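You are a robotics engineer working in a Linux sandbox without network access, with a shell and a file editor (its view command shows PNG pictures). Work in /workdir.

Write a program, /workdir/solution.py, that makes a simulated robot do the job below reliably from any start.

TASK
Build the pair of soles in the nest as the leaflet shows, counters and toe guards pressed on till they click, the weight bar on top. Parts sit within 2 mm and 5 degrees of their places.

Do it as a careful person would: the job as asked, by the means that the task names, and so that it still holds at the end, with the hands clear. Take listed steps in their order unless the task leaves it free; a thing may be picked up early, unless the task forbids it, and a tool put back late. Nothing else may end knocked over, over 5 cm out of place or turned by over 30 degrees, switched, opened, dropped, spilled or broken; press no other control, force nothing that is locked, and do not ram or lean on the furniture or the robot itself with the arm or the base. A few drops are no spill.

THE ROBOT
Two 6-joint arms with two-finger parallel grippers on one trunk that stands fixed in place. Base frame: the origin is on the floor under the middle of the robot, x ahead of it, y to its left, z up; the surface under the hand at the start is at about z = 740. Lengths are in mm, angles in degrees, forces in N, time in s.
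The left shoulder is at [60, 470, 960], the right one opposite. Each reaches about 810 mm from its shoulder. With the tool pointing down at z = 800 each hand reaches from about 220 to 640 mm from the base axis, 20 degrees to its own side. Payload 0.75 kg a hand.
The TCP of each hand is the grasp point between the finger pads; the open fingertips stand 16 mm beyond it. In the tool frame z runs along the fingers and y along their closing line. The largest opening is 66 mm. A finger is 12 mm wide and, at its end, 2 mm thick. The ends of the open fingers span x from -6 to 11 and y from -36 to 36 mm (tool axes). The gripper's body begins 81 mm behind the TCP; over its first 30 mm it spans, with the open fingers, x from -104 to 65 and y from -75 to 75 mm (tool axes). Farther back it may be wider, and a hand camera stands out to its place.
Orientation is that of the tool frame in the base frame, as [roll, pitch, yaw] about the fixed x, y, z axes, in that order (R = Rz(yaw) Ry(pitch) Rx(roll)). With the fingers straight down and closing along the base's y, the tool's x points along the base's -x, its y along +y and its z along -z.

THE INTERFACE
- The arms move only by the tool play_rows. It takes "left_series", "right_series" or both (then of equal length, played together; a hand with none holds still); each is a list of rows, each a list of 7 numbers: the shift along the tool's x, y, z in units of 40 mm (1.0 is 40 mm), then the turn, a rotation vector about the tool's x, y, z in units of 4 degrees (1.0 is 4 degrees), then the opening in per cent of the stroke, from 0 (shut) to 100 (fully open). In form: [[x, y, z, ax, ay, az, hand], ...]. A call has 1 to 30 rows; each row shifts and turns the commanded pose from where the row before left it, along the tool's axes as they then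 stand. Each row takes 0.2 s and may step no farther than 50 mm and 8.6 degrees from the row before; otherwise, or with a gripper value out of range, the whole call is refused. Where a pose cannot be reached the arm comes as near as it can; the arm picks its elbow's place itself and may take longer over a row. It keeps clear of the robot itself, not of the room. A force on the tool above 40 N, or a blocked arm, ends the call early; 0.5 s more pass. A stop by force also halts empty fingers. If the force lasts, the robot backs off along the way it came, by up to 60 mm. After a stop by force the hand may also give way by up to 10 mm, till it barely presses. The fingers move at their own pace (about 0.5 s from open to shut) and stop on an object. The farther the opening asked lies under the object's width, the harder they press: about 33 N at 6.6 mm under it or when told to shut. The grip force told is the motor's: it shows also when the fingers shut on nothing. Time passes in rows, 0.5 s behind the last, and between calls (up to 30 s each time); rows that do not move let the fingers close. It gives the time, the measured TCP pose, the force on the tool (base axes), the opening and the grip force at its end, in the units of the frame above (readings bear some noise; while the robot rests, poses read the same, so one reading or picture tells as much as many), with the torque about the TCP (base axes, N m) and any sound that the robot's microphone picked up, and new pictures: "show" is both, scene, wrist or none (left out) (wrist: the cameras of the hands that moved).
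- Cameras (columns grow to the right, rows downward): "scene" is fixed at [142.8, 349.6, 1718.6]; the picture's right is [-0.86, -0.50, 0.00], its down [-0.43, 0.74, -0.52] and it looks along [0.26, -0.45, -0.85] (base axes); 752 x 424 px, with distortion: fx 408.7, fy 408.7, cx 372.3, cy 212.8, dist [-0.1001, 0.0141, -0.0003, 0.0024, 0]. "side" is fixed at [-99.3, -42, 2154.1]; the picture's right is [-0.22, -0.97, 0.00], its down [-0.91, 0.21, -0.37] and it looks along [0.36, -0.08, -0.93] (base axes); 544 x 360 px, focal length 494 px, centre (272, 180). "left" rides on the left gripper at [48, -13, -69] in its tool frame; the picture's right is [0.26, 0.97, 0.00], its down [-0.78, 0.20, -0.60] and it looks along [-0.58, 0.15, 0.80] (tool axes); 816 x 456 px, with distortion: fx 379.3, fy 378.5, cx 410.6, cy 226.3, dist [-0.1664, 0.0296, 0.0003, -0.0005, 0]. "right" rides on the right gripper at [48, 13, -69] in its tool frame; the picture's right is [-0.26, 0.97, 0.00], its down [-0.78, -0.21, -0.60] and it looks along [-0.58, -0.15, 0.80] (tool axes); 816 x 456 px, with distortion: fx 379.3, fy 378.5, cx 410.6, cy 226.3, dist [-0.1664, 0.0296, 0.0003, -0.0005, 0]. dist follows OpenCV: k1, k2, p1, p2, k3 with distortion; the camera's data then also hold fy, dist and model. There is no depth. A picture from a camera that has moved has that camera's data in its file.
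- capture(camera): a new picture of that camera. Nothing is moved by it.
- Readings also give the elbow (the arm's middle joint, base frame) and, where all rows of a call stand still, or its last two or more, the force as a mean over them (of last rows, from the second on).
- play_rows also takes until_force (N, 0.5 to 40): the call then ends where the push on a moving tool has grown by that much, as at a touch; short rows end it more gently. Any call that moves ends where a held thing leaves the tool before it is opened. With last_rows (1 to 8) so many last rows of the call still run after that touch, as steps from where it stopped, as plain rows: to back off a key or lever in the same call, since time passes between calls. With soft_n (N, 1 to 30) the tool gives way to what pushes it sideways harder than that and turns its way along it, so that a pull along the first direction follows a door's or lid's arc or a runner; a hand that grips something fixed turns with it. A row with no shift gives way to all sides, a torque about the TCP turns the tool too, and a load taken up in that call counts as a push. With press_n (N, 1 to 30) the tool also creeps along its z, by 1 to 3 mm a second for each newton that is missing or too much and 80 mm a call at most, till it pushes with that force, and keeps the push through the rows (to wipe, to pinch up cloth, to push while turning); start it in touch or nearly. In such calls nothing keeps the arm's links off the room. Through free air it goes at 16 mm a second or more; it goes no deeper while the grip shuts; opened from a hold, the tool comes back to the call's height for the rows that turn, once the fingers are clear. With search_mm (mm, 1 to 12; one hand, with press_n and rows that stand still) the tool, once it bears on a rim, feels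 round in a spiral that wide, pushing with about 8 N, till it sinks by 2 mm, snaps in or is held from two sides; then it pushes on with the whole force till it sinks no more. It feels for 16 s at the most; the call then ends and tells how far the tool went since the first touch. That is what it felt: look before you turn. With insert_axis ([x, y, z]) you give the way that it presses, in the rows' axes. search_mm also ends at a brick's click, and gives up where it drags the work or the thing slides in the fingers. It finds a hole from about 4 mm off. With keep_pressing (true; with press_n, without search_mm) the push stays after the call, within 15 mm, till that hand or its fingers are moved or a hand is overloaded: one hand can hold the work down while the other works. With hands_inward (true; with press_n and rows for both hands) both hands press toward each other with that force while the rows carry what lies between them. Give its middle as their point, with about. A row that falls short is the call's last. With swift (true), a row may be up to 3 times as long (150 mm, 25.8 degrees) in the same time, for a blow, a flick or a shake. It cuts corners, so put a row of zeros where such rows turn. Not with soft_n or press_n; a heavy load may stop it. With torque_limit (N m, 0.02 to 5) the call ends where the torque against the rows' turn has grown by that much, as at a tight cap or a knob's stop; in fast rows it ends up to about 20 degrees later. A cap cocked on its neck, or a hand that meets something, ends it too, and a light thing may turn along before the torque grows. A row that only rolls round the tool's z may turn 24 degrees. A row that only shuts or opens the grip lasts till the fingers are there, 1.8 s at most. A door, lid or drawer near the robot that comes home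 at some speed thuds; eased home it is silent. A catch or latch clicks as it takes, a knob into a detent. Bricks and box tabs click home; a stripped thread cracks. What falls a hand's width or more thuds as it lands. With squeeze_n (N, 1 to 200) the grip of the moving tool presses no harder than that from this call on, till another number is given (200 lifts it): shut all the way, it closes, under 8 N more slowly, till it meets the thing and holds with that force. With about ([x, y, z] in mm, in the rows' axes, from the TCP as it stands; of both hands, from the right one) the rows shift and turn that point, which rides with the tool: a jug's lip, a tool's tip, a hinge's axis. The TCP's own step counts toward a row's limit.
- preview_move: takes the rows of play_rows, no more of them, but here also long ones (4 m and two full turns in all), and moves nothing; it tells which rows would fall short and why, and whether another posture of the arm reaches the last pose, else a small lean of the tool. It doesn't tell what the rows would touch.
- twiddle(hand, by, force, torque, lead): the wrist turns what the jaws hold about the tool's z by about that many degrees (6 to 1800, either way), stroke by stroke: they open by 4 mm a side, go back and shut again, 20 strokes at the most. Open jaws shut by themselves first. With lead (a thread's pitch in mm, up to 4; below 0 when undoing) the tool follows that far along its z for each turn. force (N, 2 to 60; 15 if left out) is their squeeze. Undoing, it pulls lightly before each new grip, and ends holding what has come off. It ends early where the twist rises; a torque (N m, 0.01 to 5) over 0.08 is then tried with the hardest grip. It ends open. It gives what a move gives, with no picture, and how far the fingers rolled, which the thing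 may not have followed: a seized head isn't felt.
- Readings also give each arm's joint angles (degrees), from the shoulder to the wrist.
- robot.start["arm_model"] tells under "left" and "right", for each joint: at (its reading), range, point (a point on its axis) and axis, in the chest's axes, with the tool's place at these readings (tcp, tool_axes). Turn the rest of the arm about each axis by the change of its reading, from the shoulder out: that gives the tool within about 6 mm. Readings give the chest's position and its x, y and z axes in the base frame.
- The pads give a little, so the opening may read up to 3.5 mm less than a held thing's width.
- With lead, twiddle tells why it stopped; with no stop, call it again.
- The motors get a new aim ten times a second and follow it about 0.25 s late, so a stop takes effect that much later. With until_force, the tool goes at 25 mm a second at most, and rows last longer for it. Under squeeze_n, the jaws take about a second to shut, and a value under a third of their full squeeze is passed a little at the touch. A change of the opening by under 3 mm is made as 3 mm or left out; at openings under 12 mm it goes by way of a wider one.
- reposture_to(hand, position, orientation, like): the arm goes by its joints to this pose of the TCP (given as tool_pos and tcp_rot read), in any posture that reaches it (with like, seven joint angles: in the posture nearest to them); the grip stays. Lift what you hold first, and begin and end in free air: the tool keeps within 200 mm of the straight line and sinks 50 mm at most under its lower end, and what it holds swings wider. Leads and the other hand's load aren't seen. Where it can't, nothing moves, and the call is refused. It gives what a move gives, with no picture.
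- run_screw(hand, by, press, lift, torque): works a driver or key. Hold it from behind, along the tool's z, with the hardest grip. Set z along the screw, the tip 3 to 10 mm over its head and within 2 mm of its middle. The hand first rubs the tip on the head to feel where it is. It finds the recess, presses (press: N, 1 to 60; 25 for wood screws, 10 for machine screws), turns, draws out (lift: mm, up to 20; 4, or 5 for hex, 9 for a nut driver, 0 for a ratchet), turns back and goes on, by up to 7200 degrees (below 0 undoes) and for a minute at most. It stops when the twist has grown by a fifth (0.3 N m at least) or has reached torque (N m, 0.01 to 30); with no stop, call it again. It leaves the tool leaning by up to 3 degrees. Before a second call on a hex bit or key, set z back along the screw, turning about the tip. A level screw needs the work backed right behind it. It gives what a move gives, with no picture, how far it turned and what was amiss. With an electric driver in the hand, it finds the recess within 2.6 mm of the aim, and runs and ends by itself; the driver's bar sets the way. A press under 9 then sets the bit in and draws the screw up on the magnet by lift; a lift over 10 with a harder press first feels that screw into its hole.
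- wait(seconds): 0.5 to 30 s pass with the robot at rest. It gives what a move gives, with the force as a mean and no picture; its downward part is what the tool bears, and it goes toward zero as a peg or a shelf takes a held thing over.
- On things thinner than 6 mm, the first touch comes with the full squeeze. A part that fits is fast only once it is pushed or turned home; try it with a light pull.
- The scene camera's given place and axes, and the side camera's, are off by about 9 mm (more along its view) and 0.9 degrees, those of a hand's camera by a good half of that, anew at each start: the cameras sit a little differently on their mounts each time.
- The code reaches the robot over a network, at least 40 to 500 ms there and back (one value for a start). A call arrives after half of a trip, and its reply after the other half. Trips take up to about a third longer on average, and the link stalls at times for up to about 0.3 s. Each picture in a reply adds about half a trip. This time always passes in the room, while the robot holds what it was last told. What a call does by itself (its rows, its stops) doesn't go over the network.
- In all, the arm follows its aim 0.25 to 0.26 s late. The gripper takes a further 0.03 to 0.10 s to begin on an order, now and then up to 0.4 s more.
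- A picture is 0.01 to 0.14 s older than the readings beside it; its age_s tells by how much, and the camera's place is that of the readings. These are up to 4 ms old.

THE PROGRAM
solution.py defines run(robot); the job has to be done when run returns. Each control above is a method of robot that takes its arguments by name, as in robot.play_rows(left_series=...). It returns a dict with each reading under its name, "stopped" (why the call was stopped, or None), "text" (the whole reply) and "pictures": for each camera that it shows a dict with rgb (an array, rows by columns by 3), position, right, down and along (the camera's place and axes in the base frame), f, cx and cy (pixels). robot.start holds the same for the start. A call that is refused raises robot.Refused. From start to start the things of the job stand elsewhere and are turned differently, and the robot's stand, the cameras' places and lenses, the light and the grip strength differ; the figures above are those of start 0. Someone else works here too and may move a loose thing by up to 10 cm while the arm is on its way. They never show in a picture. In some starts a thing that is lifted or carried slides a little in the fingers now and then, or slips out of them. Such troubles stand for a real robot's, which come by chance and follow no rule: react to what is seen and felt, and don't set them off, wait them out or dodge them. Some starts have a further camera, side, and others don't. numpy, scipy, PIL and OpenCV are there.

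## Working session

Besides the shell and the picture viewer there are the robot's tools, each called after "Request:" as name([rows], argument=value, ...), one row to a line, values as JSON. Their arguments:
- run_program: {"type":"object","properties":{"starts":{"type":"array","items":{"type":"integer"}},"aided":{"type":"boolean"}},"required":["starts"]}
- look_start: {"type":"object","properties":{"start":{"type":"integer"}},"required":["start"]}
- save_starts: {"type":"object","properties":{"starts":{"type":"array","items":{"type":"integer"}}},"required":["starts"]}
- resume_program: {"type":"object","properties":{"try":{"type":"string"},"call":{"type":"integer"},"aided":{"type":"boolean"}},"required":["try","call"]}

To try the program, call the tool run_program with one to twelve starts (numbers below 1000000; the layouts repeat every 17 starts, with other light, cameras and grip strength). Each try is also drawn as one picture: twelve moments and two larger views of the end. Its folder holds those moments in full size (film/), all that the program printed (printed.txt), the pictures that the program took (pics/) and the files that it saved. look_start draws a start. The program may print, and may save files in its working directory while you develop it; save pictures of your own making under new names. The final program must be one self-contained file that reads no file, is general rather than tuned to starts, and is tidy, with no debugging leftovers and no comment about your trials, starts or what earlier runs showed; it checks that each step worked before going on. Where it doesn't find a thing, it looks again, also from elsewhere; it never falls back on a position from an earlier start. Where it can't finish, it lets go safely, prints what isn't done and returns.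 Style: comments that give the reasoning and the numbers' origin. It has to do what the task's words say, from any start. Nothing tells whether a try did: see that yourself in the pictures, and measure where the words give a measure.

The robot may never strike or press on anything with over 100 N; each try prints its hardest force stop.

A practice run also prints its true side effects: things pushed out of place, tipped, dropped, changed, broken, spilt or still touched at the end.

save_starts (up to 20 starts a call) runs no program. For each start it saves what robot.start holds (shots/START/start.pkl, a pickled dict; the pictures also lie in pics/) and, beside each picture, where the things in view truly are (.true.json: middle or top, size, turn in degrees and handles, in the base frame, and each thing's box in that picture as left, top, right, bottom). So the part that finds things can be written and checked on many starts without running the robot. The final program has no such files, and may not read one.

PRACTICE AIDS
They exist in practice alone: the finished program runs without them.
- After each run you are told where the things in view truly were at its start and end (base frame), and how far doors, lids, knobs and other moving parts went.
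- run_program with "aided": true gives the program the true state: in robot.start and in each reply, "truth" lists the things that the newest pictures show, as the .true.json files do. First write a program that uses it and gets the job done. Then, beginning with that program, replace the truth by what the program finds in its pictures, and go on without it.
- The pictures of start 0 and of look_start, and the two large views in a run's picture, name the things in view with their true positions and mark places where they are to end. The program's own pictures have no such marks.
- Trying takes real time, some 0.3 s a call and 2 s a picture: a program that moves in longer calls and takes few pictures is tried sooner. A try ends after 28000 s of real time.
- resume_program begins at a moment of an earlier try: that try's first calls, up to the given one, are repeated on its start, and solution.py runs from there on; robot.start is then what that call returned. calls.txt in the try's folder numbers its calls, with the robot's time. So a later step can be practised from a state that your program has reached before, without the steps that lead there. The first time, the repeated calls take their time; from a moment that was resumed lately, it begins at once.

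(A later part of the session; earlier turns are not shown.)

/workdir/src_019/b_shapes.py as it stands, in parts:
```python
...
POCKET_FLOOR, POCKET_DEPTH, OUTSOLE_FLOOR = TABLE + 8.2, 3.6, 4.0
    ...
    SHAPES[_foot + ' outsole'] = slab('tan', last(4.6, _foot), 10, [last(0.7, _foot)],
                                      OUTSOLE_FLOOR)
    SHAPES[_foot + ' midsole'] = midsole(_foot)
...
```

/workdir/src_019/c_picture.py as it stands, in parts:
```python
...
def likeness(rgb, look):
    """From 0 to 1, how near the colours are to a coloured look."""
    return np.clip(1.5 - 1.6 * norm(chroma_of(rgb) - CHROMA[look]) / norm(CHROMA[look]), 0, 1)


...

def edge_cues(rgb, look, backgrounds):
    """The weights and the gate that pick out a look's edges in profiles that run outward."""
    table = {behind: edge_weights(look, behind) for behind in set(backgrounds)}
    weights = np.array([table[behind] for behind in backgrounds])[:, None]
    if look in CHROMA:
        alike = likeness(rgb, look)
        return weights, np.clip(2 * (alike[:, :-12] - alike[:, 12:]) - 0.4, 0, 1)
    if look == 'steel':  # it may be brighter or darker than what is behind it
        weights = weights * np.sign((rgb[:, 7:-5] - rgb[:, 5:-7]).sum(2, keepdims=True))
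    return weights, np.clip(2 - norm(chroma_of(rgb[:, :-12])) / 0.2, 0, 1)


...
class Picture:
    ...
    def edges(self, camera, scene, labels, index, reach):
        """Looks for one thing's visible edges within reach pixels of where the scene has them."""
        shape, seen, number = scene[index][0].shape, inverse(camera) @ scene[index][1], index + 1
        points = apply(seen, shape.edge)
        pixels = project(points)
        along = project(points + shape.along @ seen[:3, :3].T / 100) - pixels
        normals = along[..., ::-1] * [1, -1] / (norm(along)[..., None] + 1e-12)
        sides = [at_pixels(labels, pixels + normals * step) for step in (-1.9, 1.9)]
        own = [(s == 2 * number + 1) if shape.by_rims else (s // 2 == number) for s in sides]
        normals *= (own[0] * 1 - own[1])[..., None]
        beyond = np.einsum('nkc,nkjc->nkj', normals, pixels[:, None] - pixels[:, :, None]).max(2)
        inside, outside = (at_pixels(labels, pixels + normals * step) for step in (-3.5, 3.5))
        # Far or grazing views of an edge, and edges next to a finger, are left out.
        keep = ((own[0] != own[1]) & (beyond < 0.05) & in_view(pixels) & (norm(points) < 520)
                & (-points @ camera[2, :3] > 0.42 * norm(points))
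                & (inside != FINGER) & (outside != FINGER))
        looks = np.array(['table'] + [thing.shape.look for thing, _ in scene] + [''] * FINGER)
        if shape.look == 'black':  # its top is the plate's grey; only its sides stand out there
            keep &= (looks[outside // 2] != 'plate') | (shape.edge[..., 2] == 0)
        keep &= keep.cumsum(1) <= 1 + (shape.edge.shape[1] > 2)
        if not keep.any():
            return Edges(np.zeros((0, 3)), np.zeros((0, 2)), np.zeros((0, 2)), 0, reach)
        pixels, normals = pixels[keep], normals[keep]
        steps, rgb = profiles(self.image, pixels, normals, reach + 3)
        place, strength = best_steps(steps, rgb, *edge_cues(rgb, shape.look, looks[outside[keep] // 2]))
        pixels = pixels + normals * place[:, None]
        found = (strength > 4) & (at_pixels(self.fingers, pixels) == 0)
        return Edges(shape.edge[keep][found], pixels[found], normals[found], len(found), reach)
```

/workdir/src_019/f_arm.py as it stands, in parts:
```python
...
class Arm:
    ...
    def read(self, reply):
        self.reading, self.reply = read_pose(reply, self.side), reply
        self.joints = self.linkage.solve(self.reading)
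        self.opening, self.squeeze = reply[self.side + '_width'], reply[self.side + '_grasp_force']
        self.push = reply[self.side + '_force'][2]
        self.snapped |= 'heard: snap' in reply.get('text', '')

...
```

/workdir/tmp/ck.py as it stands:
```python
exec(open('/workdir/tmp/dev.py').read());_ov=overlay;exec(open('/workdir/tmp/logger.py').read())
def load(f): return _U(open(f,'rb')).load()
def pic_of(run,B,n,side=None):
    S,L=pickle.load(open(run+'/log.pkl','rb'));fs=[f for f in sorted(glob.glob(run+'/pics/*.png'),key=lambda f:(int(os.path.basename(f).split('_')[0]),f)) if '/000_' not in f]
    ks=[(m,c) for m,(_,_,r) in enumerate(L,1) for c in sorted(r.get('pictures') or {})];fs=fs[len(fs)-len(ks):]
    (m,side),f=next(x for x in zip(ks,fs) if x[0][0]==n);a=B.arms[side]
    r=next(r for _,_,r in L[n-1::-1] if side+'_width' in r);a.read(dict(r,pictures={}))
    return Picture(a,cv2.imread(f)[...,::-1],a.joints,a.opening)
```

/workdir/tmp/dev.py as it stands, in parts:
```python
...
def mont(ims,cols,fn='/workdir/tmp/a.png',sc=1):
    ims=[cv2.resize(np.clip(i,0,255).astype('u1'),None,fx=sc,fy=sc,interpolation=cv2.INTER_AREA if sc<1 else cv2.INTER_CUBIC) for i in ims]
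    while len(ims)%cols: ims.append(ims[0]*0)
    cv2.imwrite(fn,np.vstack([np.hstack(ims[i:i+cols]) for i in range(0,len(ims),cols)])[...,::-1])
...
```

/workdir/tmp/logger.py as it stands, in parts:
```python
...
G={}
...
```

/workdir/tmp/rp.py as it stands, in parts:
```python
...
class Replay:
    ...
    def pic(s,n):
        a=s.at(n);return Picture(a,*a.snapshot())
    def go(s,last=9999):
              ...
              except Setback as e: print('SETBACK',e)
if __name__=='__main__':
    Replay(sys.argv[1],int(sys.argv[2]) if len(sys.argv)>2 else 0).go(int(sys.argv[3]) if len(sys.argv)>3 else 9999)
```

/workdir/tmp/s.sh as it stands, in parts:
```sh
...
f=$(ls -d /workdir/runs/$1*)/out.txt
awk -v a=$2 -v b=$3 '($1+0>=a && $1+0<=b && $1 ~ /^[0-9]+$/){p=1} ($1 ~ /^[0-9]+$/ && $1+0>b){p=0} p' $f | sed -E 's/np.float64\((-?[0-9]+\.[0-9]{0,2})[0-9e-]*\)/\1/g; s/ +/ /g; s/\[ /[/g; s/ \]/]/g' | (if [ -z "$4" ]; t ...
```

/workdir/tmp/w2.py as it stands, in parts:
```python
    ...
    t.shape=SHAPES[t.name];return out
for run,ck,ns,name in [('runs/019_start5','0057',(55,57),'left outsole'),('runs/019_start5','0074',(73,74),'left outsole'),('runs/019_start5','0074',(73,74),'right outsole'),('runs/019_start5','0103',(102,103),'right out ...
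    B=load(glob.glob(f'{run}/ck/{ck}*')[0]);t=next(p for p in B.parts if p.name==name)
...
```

```bash
cd /workdir && python - <<'E'
p='/workdir/src/b_shapes.py';s=open(p).read()
s=s.replace('''                                      OUTSOLE_FLOOR)''','''                                      OUTSOLE_FLOOR, by_rims=True)''')
open(p,'w').write(s)
p='/workdir/src/c_picture.py';s=open(p).read()
s=s.replace('''def edge_cues(rgb, look, backgrounds):
    """The weights and the gate that pick out a look's edges in profiles that run outward."""
''','''def edge_cues(rgb, shape, backgrounds):
    """The weights and the gate that pick out a shape's edges in profiles that run outward."""
    look = shape.look
''')
s=s.replace('''        alike = likeness(rgb, look)
        return weights, np.clip(2 * (alike[:, :-12] - alike[:, 12:]) - 0.4, 0, 1)''','''        alike = likeness(rgb, look)  # beyond a rim may lie the thing's own, darker side
        return weights, np.clip(2 * (alike[:, :-12] - alike[:, 12:] * (not shape.by_rims)) - 0.4, 0, 1)''')
s=s.replace("edge_cues(rgb, shape.look, looks","edge_cues(rgb, shape, looks")
open(p,'w').write(s)
E
for r in 13 10 8; do python tmp/rp.py 019_start$r 0 250 | grep -E "^--|view|held|let go|after|now|SETB" | sed -E 's/np.float64//g; s/ +/ /g' | cut -c1-120 | head -42; done
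```

```text
-- outsole left left outsole
 35 169 view (185, 186) [-0.43 -0.05 -0. 0. 0.01 -0.02] [310.92 207.36 740.39]
 36 172 view (199, 200) [ 0.09 0.08 -0.05 -0.01 0.02 0.03] [311.02 207.44 740.34]
 42 186 held (120, 137) [ 2.21 1.11 -1.87 2.81 -0.32 1.59] 36.2 [ 0.02 -0.24 0.03 -0.1 0.01 0.04]
 53 204 held (146, 151) [ 1. -0.01 -0.46 0.14 0.62 -0.27] 36.2 [ 0. -0.19 -0.05 -0.09 -0.04 -0.03]
 63 221 held (141, 144) [ 0.06 -0.03 -0.24 0.21 0.36 -0.2 ] 36.2 [ 0.02 -0.22 -0.16 -0.06 -0. -0.02]
 63 221 let go [2.42 5.79] [ 2.25 0.65 4.42 -1.45 0.47 0.07]
 67 232 after (443, 447) [1.89 0.38] [ 0.17 0. 0.2 -0.18 0.07 -1.07] [320.48 46.15 748.15]
 now True was False
-- outsole left left outsole
 68 237 view (154, 155) [ 0.07 0.02 -0.08 0.02 -0.1 0.03] [320.55 46.17 748.07]
 69 239 view (158, 159) [-0.05 0.08 -0.1 0.04 -0.02 -0.07] [320.5 46.25 747.97]
 73 247 held (149, 149) [ 0.76 -0.29 1.49 -1.86 -5.83 0.61] 51.2 [-0.07 0.02 0.01 0.03 0.04 -0.03]
 82 260 held (148, 149) [ 0.09 0.01 0.08 0.1 0.01 -0.03] 51.2 [-0.12 0.06 -0.06 0.01 -0.01 0.02]
 91 274 held (147, 148) [ 0.1 0.01 0.03 -0.03 0.06 -0.02] 51.2 [-0.12 0.07 -0.06 0.01 0. 0.04]
 91 274 let go [ 0.81 27.03] [ 0.23 -0.21 16.59 -1.93 -5.81 -0.17]
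 95 286 after (445, 448) [0.6 0.43] [ 0.21 -0.21 0.18 -0.12 0.13 0.2 ] [320.54 45.91 748.17]
 now True was True
-- outsole right right outsole
 98 298 view (144, 154) [-0.19 -0.27 0.03 0.01 0. -0.13] [ 269.13 -210.3 740.22]
 99 301 view (146, 158) [0.11 0.01 0.01 0. 0. 0. ] [ 269.24 -210.28 740.23]
 105 314 held (140, 144) [ 0.54 0.67 1.2 2.63 -10.19 0.39] 35.2 [-0.05 -0.05 0.28 -0.01 -0.05 0.06]
 109 321 held (138, 143) [ 0.09 -0.02 0.07 -0.2 -0. 0.02] 35.3 [-0.09 -0.15 0.27 -0.09 -0.09 0.02]
 109 321 let go [0.58 5.77] [ 0.43 -0.19 5.67 -0. 0.06 -0.09]
 113 332 after (459, 459) [1.06 0.64] [ 0.19 0.48 0.2 -0.41 -0.16 0.32] [320.68 -54.13 748.19]
 now True was True
-- midsole left left midsole
 116 345 view (163, 166) [-0.08 0.13 -0. 0. -0. 0.03] [273.11 304.78 739.88]
 117 348 view (163, 169) [0.13 0.17 0. 0. 0. 0.06] [273.25 304.94 739.88]
 123 360 held (157, 158) [ 0.07 -0.43 0.46 -0.41 -1.21 -0.54] 41.8 [ 0.01 -0.09 -0.04 0.02 0. 0.02]
 131 374 held (158, 158) [ 0.03 -0.02 0.03 -0.03 0.02 -0.04] 41.8 [-0.01 0.06 0.05 0.02 -0.02 -0.01]
 136 381 held (158, 158) [ 0.01 -0. -0. -0.01 0.02 -0.02] 41.8 [-0.05 0.2 -0.12 -0.02 0.01 0.03]
 136 381 let go [0.51 8.5 ] [ 0.3 0.33 7.74 -1.09 0.23 0.02]
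 140 393 after (560, 561) [1.43 6.77] [-1.17 -0.58 3.68 -4.05 1.04 -0.09] [319.31 45.34 755.68]
 now False was False
-- midsole left left midsole
 141 397 view (245, 245) [ 0.01 0.01 -0.06 -0.3 -0.01 -0.02] [319.32 45.34 755.62]
 142 400 view (245, 246) [ 0.08 0.01 -0.02 -0.1 -0.03 0.02] [319.4 45.36 755.61]
 146 409 held (196, 209) [ 0.5 -0.47 -0.28 -0.62 0.03 -1.12] 41.6 [-0.03 -0.06 -0.1 -0.01 -0. -0.03]
 150 415 held (209, 209) [-0.02 -0.02 0.01 -0.01 0.05 -0. ] 41.6 [-0.1 -0.13 0.04 -0.01 0.03 0.03]
 150 415 let go [0.62 8.13] [ 0.56 0.16 7.39 -0.94 0.25 -0.03]
 154 426 after (523, 527) [1.75 7.35] [ 0.71 -1.14 3.78 -6.12 0.1 -0.2 ] [320.61 45.98 755.88]
-- outsole left left outsole
 36 170 view (187, 187) [-0.02 -0.46 0.04 -0. 0. 0.04] [322.45 54.23 740.23]
 37 172 view (200, 200) [-0.33 0.01 0.02 -0. 0.02 0.01] [322.12 54.21 740.25]
 42 182 held (162, 169) [ 0.5 0.94 -1.73 3.9 3.57 1.24] 36.4 [ 0.02 -0.11 0.34 0.02 -0.11 -0.01]
 46 188 held (124, 130) [ 0.25 -0.07 -0.11 0.14 0.18 -0.12] 36.4 [ 0.11 -0.07 -0.04 -0.05 -0.05 -0. ]
 50 193 held (125, 131) [ 0.03 -0.02 -0.07 -0.05 0.06 -0.06] 36.4 [ 0.12 -0.03 0.16 0.01 -0.04 -0.03]
 50 193 let go [1.52 5.6 ] [ 1.46 -0.05 4.94 1.03 0.12 0.08]
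 54 204 after (450, 468) [1.86 0.33] [-0.35 -0.2 0.21 -0.17 -0.01 -0.91] [ 316.34 -102.94 748.28]
 now True was False
-- outsole left left outsole
 55 210 view (152, 152) [ 0.31 0.09 -0.06 -0.05 -0.01 -0.03] [ 316.65 -102.86 748.22]
 56 212 view (156, 156) [-0.05 -0.09 -0.08 -0.05 0.02 -0.02] [ 316.6 -102.95 748.14]
 61 220 held (134, 138) [-0.33 -0.08 -0.04 0.45 0.39 0.24] 51.2 [-0.11 -0.15 0.15 0.01 -0.04 0. ]
 64 225 held (137, 138) [-0.06 0.01 -0.07 0.07 0.06 -0. ] 51.2 [ 0. -0.11 0.22 -0.01 -0.04 -0.03]
 64 225 let go [0.21 5.71] [ 0.19 -0.03 5.48 -0. 0.13 0.01]
 68 236 after (440, 445) [0.64 0.56] [ 0.08 -0.48 0.27 -0.29 -0.09 -0.09] [ 316.81 -103.24 748.38]
 now True was False
-- outsole left left outsole
 69 241 view (185, 185) [-0.41 0.3 -0.09 0.23 0.02 0.03] [ 316.4 -102.94 748.29]
 70 243 view (202, 203) [ 0.02 -0.05 -0.13 0.07 -0.04 -0.02] [ 316.42 -102.99 748.16]
 74 250 held (140, 140) [ 0.45 -0.27 1.05 0.25 -3.84 -0.88] 51.0 [ 0.09 0.11 0.23 0.04 -0. 0.04]
 82 262 held (187, 187) [ 0.01 -0. 0.01 0.13 0.04 -0.06] 51.0 [ 0.06 0.09 0.06 0.04 -0.05 0.03]
 86 268 held (187, 187) [ 0.01 -0.01 -0.01 -0.03 0.03 -0.02] 51.0 [ 0.03 -0.11 0.09 0.06 0.01 0.01]
 86 268 let go [0.21 7.06] [-0.03 -0.01 6.79 0.33 0.08 -0.11]
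 90 278 after (449, 450) [0.52 0.25] [ 0.16 -0.3 0.06 -0.14 -0.08 -0.11] [ 316.82 -102.99 748.18]
 now True was False
-- outsole left left outsole
 91 283 view (154, 154) [ 0.11 0.15 0.06 -0.04 0.07 -0.08] [ 316.93 -102.84 748.24]
 92 286 view (156, 156) [-0.02 -0.08 -0.08 -0.06 0.01 0.01] [ 316.91 -102.91 748.16]
 96 293 held (140, 142) [ 0.35 -0.23 1.45 0.77 -5.89 -0.51] 51.2 [ 0.12 -0.12 0.09 -0.01 0.02 -0. ]
 103 304 held (140, 142) [ 0.22 -0.02 0.15 -0.16 -0. -0.01] 51.2 [ 0.02 -0. 0.17 0.01 -0.03 -0.01]
 107 309 held (140, 143) [ 0.07 -0.01 0.07 -0.05 -0.01 -0.01] 51.2 [ 0.05 0.02 0.12 0.04 -0.02 -0.02]
 107 309 let go [0.95 7.72] [ 0.77 0.01 7.48 -0.01 0.14 -0.21]
 111 320 after (438, 445) [1.08 0.58] [ 0.78 -0.15 0.24 -0.36 -0.1 -0.29] [ 317.48 -102.86 748.39]
 now True was False
-- outsole left left outsole
 112 326 view (151, 152) [ 0.2 0.19 -0.03 0.01 0.06 -0.02] [ 317.69 -102.67 748.36]
 113 328 view (154, 155) [-0.1 -0.05 -0.1 0.06 0.03 0.04] [ 317.58 -102.72 748.26]
 117 335 held (136, 137) [-0.02 -0.04 -0.31 0.36 0.1 0.44] 51.2 [-0.07 -0.11 -0.1 0.01 -0.03 -0.02]
 123 344 held (135, 137) [-0.05 0.01 -0.07 0.16 0.08 -0. ] 51.2 [ 0.03 -0.05 0.29 -0.01 -0.01 -0. ]
 125 346 held (135, 137) [-0.07 0.01 -0.05 0.01 0.02 -0.01] 51.2 [ 0.05 -0.02 0.38 0.02 -0.04 -0. ]
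 125 346 let go [0.53 5.35] [-0.18 -0. 5.16 0.23 0.06 -0.27]
-- outsole left shank
 36 158 view (32, 51) [ 0.18 -0.75 -0.02 -0.5 0.08 0.59] [355.34 62.14 751.99]
 37 160 view (43, 52) [ 0.37 0.34 -0.03 -0.11 0.14 -0.76] [354.96 62.46 751.95]
-- outsole left left outsole
 47 179 view (182, 182) [ 0.05 -0.16 0.05 0. -0. 0.13] [319.18 160.95 740.25]
 48 181 view (194, 195) [-0.05 0.06 0.02 -0. 0. 0.01] [319.12 161.01 740.27]
 52 190 held (119, 129) [ 1.51 0.4 -2.76 1.86 2.53 0.12] 35.5 [ 0.09 -0.42 -0.11 0.03 0.01 0.04]
 58 200 held (106, 116) [ 0.4 -0.05 0.2 -0.05 -0.84 -0.17] 35.5 [ 0.07 -0.02 0.05 -0.14 0.03 -0.03]
 64 207 held (108, 118) [ 0.14 0. 0.07 0.14 -0.07 -0.06] 35.5 [-0.01 -0.2 -0.13 -0.11 0.02 -0.03]
 67 211 held (108, 116) [ 0.05 -0.06 -0.12 0.15 0.24 -0.15] 35.5 [ 0.16 -0.08 -0.1 -0.09 -0. -0.01]
 67 211 let go [1.14 7.16] [ 0.78 -0.04 6.21 1.47 0.17 -0.38]
 71 221 after (449, 450) [1.95 0.61] [-0.13 -0.15 0.3 0.24 0.14 -1.02] [317.34 -6.21 748.24]
 now True was True
-- outsole right right outsole
 74 233 view (159, 159) [-0.05 -0.26 0.02 0. 0.01 -0.13] [ 303.66 -286.45 740.32]
 75 235 view (162, 163) [ 0.23 0.03 -0.01 0. 0.01 0. ] [ 303.89 -286.41 740.31]
 81 248 held (134, 142) [-0.32 0.5 -1.69 0.98 0.53 0.16] 35.8 [ 0.27 -0.11 -0.31 -0.02 -0. 0.05]
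 86 255 held (133, 142) [-0.24 0.08 -0.38 0.37 0.18 0.08] 35.8 [ 0.17 -0.12 -0.05 -0.02 0.02 0.03]
 91 262 held (131, 142) [-0.09 0.06 -0.22 0.29 0.1 0.05] 35.8 [ 0.17 -0.06 -0.07 -0.04 -0.01 0.01]
 91 262 let go [0.8 4.74] [-0.67 0.33 4.51 0.16 0.1 0.04]
 95 272 after (457, 460) [1.76 0.47] [ 0.27 -0.16 0.29 -0.18 -0.06 0.89] [ 316.89 -106.78 748.26]
 now True was False
-- outsole right right outsole
 96 276 view (176, 177) [-0.02 0.28 -0.13 0.19 0.08 -0.02] [ 316.87 -106.5 748.13]
 97 278 view (186, 191) [ 0.03 0.06 -0.13 0.03 -0.01 0.05] [ 316.89 -106.44 748. ]
 102 286 held (83, 95) [ 0.99 -0.16 0.58 -0.5 -4.23 -0.54] 51.2 [ 0. -0.18 0.15 0.03 0.03 -0.03]
 105 290 held (106, 117) [ 0.17 0.31 0.99 1.72 -0.78 0.35] 51.2 [ 0.12 -0.36 0.18 0.02 0.03 -0.03]
 112 298 held (106, 118) [-0.04 0.02 0.03 0.03 0.07 0.04] 51.2 [-0.02 -0.04 0.27 -0.01 -0.01 0.02]
 115 302 held (107, 119) [-0.05 0.01 -0.02 -0.04 0.02 0.02] 51.2 [ 0.04 -0.18 0.34 -0.01 -0.01 -0.01]
 115 302 let go [0.75 9.52] [-0.23 0.34 7.27 2.41 -0.62 0.22]
 119 311 after (456, 457) [1.18 0.26] [ 0.6 -0.66 0.09 -0.22 -0.03 0.19] [ 316.92 -107.01 748.11]
 now True was False
-- outsole right right outsole
 120 316 view (177, 178) [ 0.09 0.11 -0.08 0.08 0.01 -0.02] [ 317.01 -106.9 748.03]
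 121 318 view (196, 202) [ 0.07 0.1 -0.08 0.04 -0.02 0.03] [ 317.08 -106.8 747.95]
 126 326 held (87, 96) [ 0.92 0.1 0.22 0.74 -5.22 0.15] 51.2 [-0.04 -0.41 0.21 0.01 0.01 -0.01]
 131 334 held (120, 130) [-0.41 0.48 1.13 1.44 -0.66 0.44] 51.2 [-0.1 -0.38 0.18 -0.03 -0.02 -0.04]
 137 342 held (132, 142) [-0.11 0.02 0.02 0.05 0.1 0.03] 51.2 [-0.1 -0.06 0.28 -0.01 0.07 -0.06]
 137 342 let go [0.65 6.48] [-0.29 0.34 5.55 0.33 0.5 -0.13]
 141 352 after (454, 455) [0.98 0.22] [-0.05 -0.35 0.07 -0.24 0. 0.36] [ 316.19 -106.57 748.12]
 now True was False
-- outsole right right outsole
```

```bash
cd /workdir && (for r in 13:250 5:156; do python tmp/rp.py 019_start${r%:*} 0 ${r#*:} | grep -E "^--|let go|after|now|SETB" | sed -E 's/np.float64//g; s/ +/ /g' | cut -c1-120 | sed -n '/midsole/,$p' | paste - - - - | sed -E 's/\t/ /g'; done) > tmp/q1.txt & (for r in 9:143 6:121; do python tmp/rp.py 019_start${r%:*} 0 ${r#*:} | grep -E "^--|let go|after|now|SETB" | sed -E 's/np.float64//g; s/ +/ /g' | cut -c1-120 ; done) > /workdir/tmp/q2.txt; wait; cat /workdir/tmp/q1.txt /workdir/tmp/q2.txt
```

```text
-- midsole left left midsole  136 381 let go [0.51 8.5 ] [ 0.3 0.33 7.74 -1.09 0.23 0.02]  140 393 after (560, 561) [1.43 6.77] [-1.17 -0.58 3.68 -4.05 1.04 -0.09] [319.31 45.34 755.68]  now False was False
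-- midsole left left midsole  150 415 let go [0.62 8.13] [ 0.56 0.16 7.39 -0.94 0.25 -0.03]  154 426 after (523, 527) [1.75 7.35] [ 0.71 -1.14 3.78 -6.12 0.1 -0.2 ] [320.61 45.98 755.88]  now False was False
-- midsole left left midsole  172 461 let go [0.81 9.52] [ 0.53 -0.01 8.57 -1. 0.39 0.3 ]  176 472 after (565, 566) [0.79 0.21] [ 0.58 -0.09 -0.01 0.4 0.03 -0.22] [320.48 47.23 752.11]  now True was True
-- midsole right right midsole  193 515 let go [0.71 9.91] [-0.4 0.4 8.19 2.37 -0.34 -0.1 ]  197 527 after (555, 556) [2.15 7.16] [-1.23 1.61 4.18 4.72 0.74 -0.01] [319.62 -52.42 756.21]  now False was False
-- midsole right right midsole  207 548 let go [0.66 9.5 ] [ 0.37 -0.22 8.15 2.37 0.08 -0.16]  211 560 after (528, 528) [1.7 4.92] [ 0.27 0.56 2.56 2.79 -0.69 0.69] [320.57 -55.09 754.6 ]  now False was False
-- midsole right right midsole -- midsole right right midsole  228 599 let go [0.65 9.38] [ 0.5 0.4 7.93 2.29 -0.1 -0. ]  232 611 after (565, 565) [1.08 4.29] [ 0.91 0.27 2.05 0.29 -1.32 0.17] [321.59 -55.32 754.23]
 now False was False -- midsole right right midsole  243 636 let go [1.2 8.79] [ 1.05 -0.3 7.33 2.04 -0.27 -0.09]  247 648 after (510, 511) [0.58 0.35] [ 0.56 0.06 -0.01 -0.58 -0.01 0.02] [321.56 -55.37 752.15]
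 now True was True -- shank left shank  
-- midsole left left midsole  98 330 let go [ 0.89 11.67] [ 0.62 -0.58 10.5 -1.68 -0.18 -0.05]  103 350 after (581, 581) [0.5 0.53] [-0.2 -0.36 0.18 0.07 0.2 0.06] [323.38 -56.41 752.18]  now True was False
-- midsole left left midsole  117 380 let go [1.09 9.5 ] [ 0.91 -0.24 8.39 -1.52 -0.22 0.18]  121 393 after (536, 536) [0.66 0.4 ] [ 0.29 0.14 0.1 -0.4 0.1 0.26] [324.2 -55.37 751.98]  now True was True
-- midsole right right midsole  133 424 let go [0.32 8.56] [-0.27 0.19 8.16 0.72 0.04 -0. ]  137 437 after (512, 512) [2.43 7.35] [-1.77 0.85 3.94 3.6 1.4 0.39] [ 321.99 -155.61 755.9 ]  now False was False
-- midsole right right midsole  150 466 let go [2.13 7.71] [0.34 1.4 7.07 0.48 0.31 0.43]  154 479 after (564, 564) [0.7 0.16] [ 0.47 -0.38 -0.11 -0.4 -0.04 -0.07] [ 324.18 -157.8 751.98]  now True was True
-- shank left shank  170 521 let go [0.52 6.11] [ 0.51 0.04 5.98 0.16 -0.25 0.02]  now True was True 
-- outsole left left outsole
 56 212 let go [0.4 7.16] [-0.2 0.24 6.82 -0.52 0. 0.07]
 60 224 after (453, 457) [1.79 0.35] [ 0.57 -0.02 0.18 -0.11 -0.08 -0.95] [ 320.03 -105.75 748.16]
 now True was True
-- outsole right right outsole
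 79 262 let go [0.28 4.92] [-0.18 0.05 4.76 0.24 0.03 -0.09]
 83 274 after (444, 445) [1.28 0.42] [-0.17 0.16 0.23 -0.25 -0.02 0.63] [ 319.06 -206.27 748.26]
 now True was True
-- midsole left left midsole
-- midsole left left midsole
 123 364 let go [ 0.66 12.71] [ 0.5 -0.29 10.61 -3.32 -0.14 -0.06]
 127 376 after (571, 571) [0.11 0.17] [ 0.1 0.03 -0.01 0.18 0.08 0. ] [ 320.26 -105.63 752.09]
 now True was True
-- midsole right right midsole
 139 403 let go [0.79 8.89] [ 0.19 -0.42 8.18 1.11 -0.06 -0.19]
 143 415 after (532, 532) [0.53 0.5 ] [-0.47 -0.1 0.16 -0.45 0.12 -0.06] [ 319.22 -206.16 752.12]
 now True was True
-- outsole left shank
-- outsole left left outsole
 57 223 let go [0.69 4.29] [-0.63 -0. 3.77 -0.84 0.06 -0.09]
 61 235 after (438, 439) [2.14 0.32] [ 0.7 0.19 0.05 -0.28 0.1 -1.01] [327.61 48.2 747.98]
 now False was True
-- outsole right right outsole
 73 266 let go [ 1.78 11.84] [-1.15 0.74 6.64 5.1 -1.65 0.38]
 77 277 after (441, 443) [1.83 0.28] [-0.46 0.22 0.13 -0.14 -0.05 0.86] [327.56 -52.64 748.07]
 now True was True
-- midsole left left midsole
 97 324 let go [0.65 8.82] [ 0.19 -0.5 7.94 -0.72 -0.4 0.09]
 101 336 after (571, 571) [ 0.67 -0.02] [ 0.3 0.52 -0.23 0.35 -0.01 0.05] [327.75 48.74 751.86]
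 now True was True
-- midsole right right midsole
 117 371 let go [1.2 8.16] [-0.64 -0.53 7.39 0.63 0.36 -0.27]
 121 383 after (537, 537) [0.95 0.31] [-0.7 -0.08 0.07 -0.45 0.04 -0.29] [327.03 -52.81 752.11]
 now True was True
```

```bash
cd /workdir && cat > tmp/w4.py <<'E'
exec(open('/workdir/tmp/rp.py').read().split("if __name__")[0])
ims=[]
for run,ck,ns in (('019_start9',166,(172,178,183)),('019_start5',175,(182,190,194)),('019_start13',247,(257,262,265))):
    R=Replay(run,ck)
    ns=[n for n,w in R.lines if w[0]=='held' and n>ck][:3]
    for n in ns:
        p=R.pic(n);x0=330 if p.side=='left' else 250
        im=(np.sqrt(np.clip(p.image[190:360,x0:x0+240],0,255)/255)*255).astype('u1');im=cv2.resize(im,None,fx=2,fy=2,interpolation=cv2.INTER_CUBIC);cv2.putText(im,str(n),(5,20),0,.6,(255,0,0),2);ims.append(im)
mont(ims,3)
E
python tmp/w4.py
```

```text
(no output)
```

View /workdir/tmp/a.png

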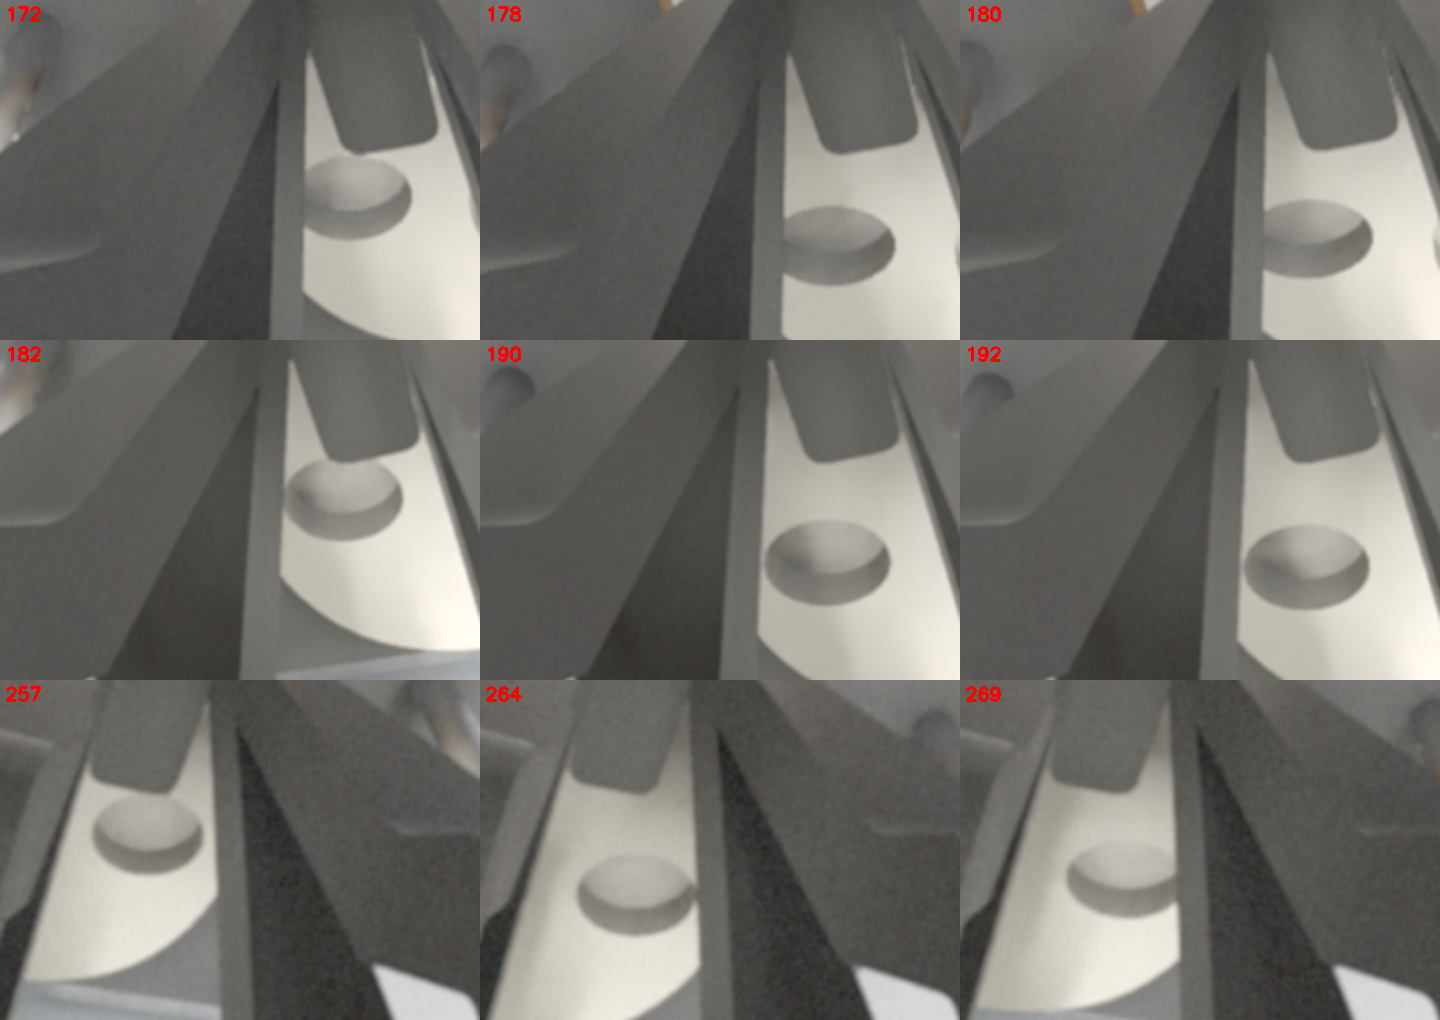

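```bash
cd /workdir && cat > tmp/w4.py <<'E'
exec(open('/workdir/tmp/rp.py').read().split("if __name__")[0])
ims=[]
_note=note
def note(*a,picture=None):
    _note(*a)
    if picture is not None and a[0].strip() in('held','doubt'):
        x0=330 if picture.side=='left' else 270
        ims.append(_ov(G['job'].map,picture,2,'%d %s'%(G['R'].n,a[0]),crop=(60,290,x0,x0+190)))
Replay('019_start9',166).go(180);ims=ims[:4]
Replay('019_start13',247).go(250);ims=ims[:8]
mont(ims,4)
E
python tmp/w4.py | grep -E "held|doubt" | cut -c1-120
```

```text
 172   492  held (41, 43) [ 0.27  0.23  0.36  1.74  1.74 -0.69] 12.9 [-0.05 -0.23  0.05  0.04 -0.03 -0.01]
 178   502   doubt (23, 44)
 178   502  held (43, 43) [-2.68  0.71  3.89 -1.37  2.35 -0.42] 12.9 [-0.05 -0.25 -0.04  0.03 -0.08 -0.06]
 180   505  held (43, 43) [-1.78  0.26  0.72 -0.57  0.04  0.13] 12.9 [-0.07  0.01  0.09  0.03 -0.1  -0.05]
 183   509  held (28, 44) [-1.59  0.3   0.93 -0.88 -0.06 -0.27] 12.9 [ 0.09 -0.18  0.15  0.05 -0.08 -0.07]
 257   676  held (42, 42) [ 1.02 -0.21 -0.18  0.28  0.62 -0.06] 12.8 [-0.14 -0.15 -0.22 -0.07 -0.01 -0.03]
 264   686   doubt (24, 44)
 264   686  held (41, 41) [ 2.52  1.34  4.87 -1.24 -5.28  1.02] 12.8 [-0.22 -0.08 -0.18 -0.01  0.01  0.  ]
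 269   696  held (44, 44) [ 1.33  0.04  0.61 -0.03  0.96  0.02] 12.8 [-0.01 -0.25 -0.09 -0.09  0.03  0.03]
 271   698  held (33, 43) [ 0.49  0.24  0.69 -0.01  0.22 -0.07] 12.8 [-0.07 -0.35 -0.15 -0.02 -0.04  0.05]
```

View /workdir/tmp/a.png

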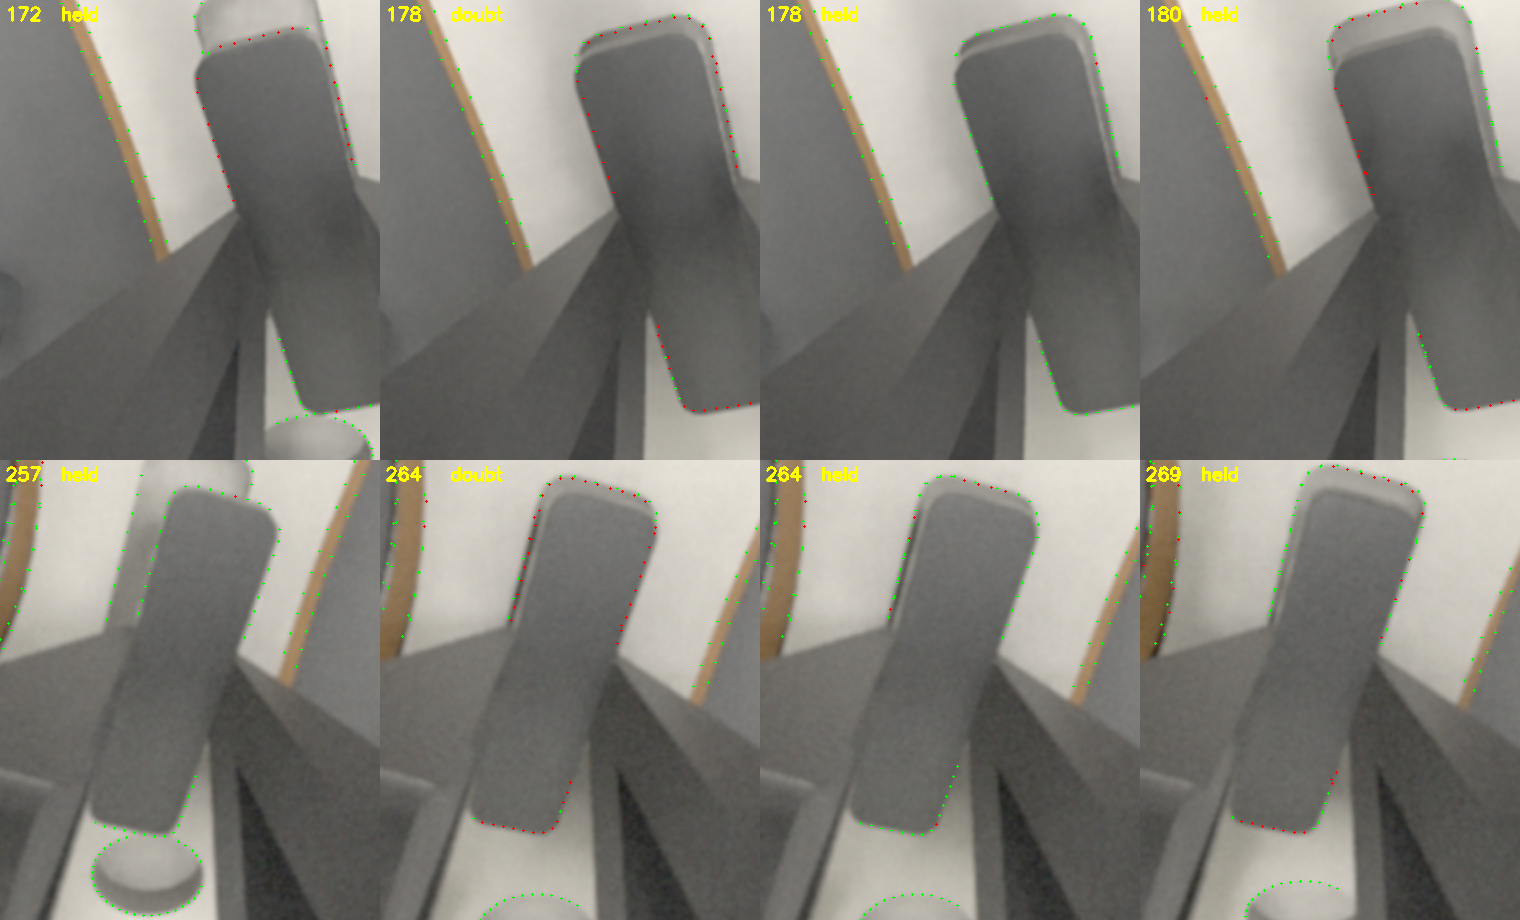

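```bash
cd /workdir && ls -t tmp/*.py | head -20; ls runs | tr '\n' ' '; cat tmp/t.py; grep -l "B%d\|B{" tmp/*.py
```

```text
tmp/w4.py
tmp/rp.py
tmp/w3.py
tmp/cmd.py
tmp/w2.py
tmp/t.py
tmp/x9.py
tmp/f_arm_v2.py
tmp/stiff2.py
tmp/w1.py
tmp/ck.py
tmp/p8.py
tmp/x8.py
tmp/p7.py
tmp/x7.py
tmp/x6.py
tmp/x5.py
tmp/stiff.py
tmp/tx.py
tmp/logger.py
002_start0 003_start1 003_start2 003_start3 003_start4 004_start0 005_start12 005_start6 005_start7 006_start1 006_start2 006_start3 007_start1 008_start1 009_start0 009_start1 009_start2 009_start3 009_start4 009_start5 009_start6 009_start7 009_start8 010_start5 010_start7 011_start7 012_start4 012_start5 012_start6 013_start5 014_start4 015_start1 015_start2 015_start3 016_start1 016_start2 017_start1 017_start2 018_start1 018_start2 019_start10 019_start13 019_start5 019_start6 019_start8 019_start9 exec(open('/workdir/tmp/ck.py').read())
H_=lambda kind: HOVER if kind == "insole" else 0.0 if kind in GUIDED else HOLD[kind][1] + HOVER
for f in sys.argv[1:]:
  B=load(f) if 'ck' in f else pickle.load(open(f,'rb'));t0=time.time();B.__class__=Job;B.built={};[setattr(x,"grasp",None) for x in B.parts];print('\n',f,B.nest.pose[:2,3])
  for t in B.map.things: t.shape=SHAPES[t.name]
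  for (kind,foot),t in zip(ORDER,B.parts):
    if t not in B.map.things: print('missing',t.name,end='; ');continue
    for o in B.lying_on(B.nest)+B.lying_on(t):
        c,a,g,spot=Planner(B,o).by_way_of_table(o.pose);print('aside',o.name,'%.0f'%c,a and spot[:2,3],end='; ')
        if a: o.value=spot
    P=Planner(B,t);goals=[B.seat(kind,foot)@T for T in turns_of(kind)]
    c,a,g,k=P.best(t.pose,[raised(x,H_(kind)) for x in goals]);txt='%s:%.0f'%(kind[:6],c)
    if a: txt+='%s%+.0f'%(a.side[0],np.degrees(np.arcsin(g.hand[2,0])))
    if c>9:
        c2,a,g,spot=P.by_way_of_table(t.pose,[raised(x,H_(kind)) for x in goals]);txt+='/via %.0f'%c2
        if a is None: txt+=str(t.pose[:3,3].round())
    print(txt,end='; ');old=t.pose;t.value=goals[k or 0];B.built[kind,foot]=t
    B.bare|=grown((heights([NS(shape=t.shape,pose=old)])>TABLE).astype('u1'),15)>0
  print('%.0fs'%(time.time()-t0))
tmp/b1.py
tmp/b2.py
tmp/find3.py
tmp/plan1.py
```

```bash
cd /workdir && cat tmp/b2.py tmp/tr.py; ls runs/009_start0 runs/009_start0/pics | head -60 | tr '\n' ' '; ls shots | tr '\n' ' '
```

```text
UPTO='i';exec(open('/workdir/tmp/dev.py').read())
src=open('src/g_find.py').read().replace("    peaks = np.argwhere","    globals()['DBG']=(cue,best,fitting,cells)\n    peaks = np.argwhere");exec(src);R=[]
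for st,pt in ((0,(449,-81,752)),(8,(358,63,752)),(4,(305,-204,750))):
    B=pickle.load(open(f'tmp/B{st}.pkl','rb'));D=pickle.load(open(f'runs/009_start{st}/survey.pkl','rb'));P=[Picture(a,*d) for s,a in B.arms.items() for d in D[s]];t=Thing('shank');K=[x for x in B.map.things if x.kind in('nest','outsole','midsole','insole','weight bar')];k=0
    for p in P:
        cam=B.map.camera(p);u=project(apply(inverse(cam),pt))
        if in_view(u,21) and at_pixels(p.fingers,u)==0 and norm(cam[:3,3]-pt)<350 and k<2:
            k+=1;C=candidates(p,cam,t,744,K);cue,best,fit,cells=DBG;im=np.dstack([cue*100+128]*3);im[...,2]+=40*fit
            for g in C: j=np.unravel_index(norm(cells-g[:2,3]).argmin(),cue.shape);cv2.circle(im,(int(j[1]),int(j[0])),6,(255,0,0));cv2.putText(im,'%.2f'%best[j],(int(j[1]),int(j[0])),0,.35,(255,255,0))
            j=np.unravel_index(norm(cells-pt[:2]).argmin(),cue.shape);cv2.circle(im,(int(j[1]),int(j[0])),30,(0,255,0));print(best[j[0]-4:j[0]+5,j[1]-4:j[1]+5].max(),p.table_grey())
            R.append(cv2.copyMakeBorder(im,0,560-im.shape[0],0,560-im.shape[1],0))
mont(R,3,sc=.9)
import json,glob
def truth(i):
    out={}
    for f in sorted(glob.glob(f'/workdir/shots/{i}/pics/000_*.true.json')):
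        for t in json.load(open(f))['things']:
            out[(t['name'],tuple(t['centre']))]=t
    return list(out.values())
runs/009_start0: calls.txt film film.png log.pkl out.txt pics printed.txt solution.py survey.pkl  runs/009_start0/pics: 000_left.json 000_left.png 000_right.json 000_right.png 000_scene.json 000_scene.png 000_side.json 000_side.png 004_left.json 004_left.png 006_left.json 006_left.png 007_left.json 007_left.png 009_left.json 009_left.png 010_left.json 010_left.png 012_left.json 012_left.png 013_left.json 013_left.png 015_left.json 015_left.png 016_left.json 016_left.png 019_right.json 019_right.png 021_right.json 021_right.png 022_right.json 022_right.png 024_right.json 024_right.png 025_right.json 025_right.png 027_right.json 027_right.png 028_right.json 028_right.png 030_right.json 030_right.png 031_right.json 031_right.png 0 1 10 11 12 13 14 15 16 2 3 4 5 6 7 8 9 
```

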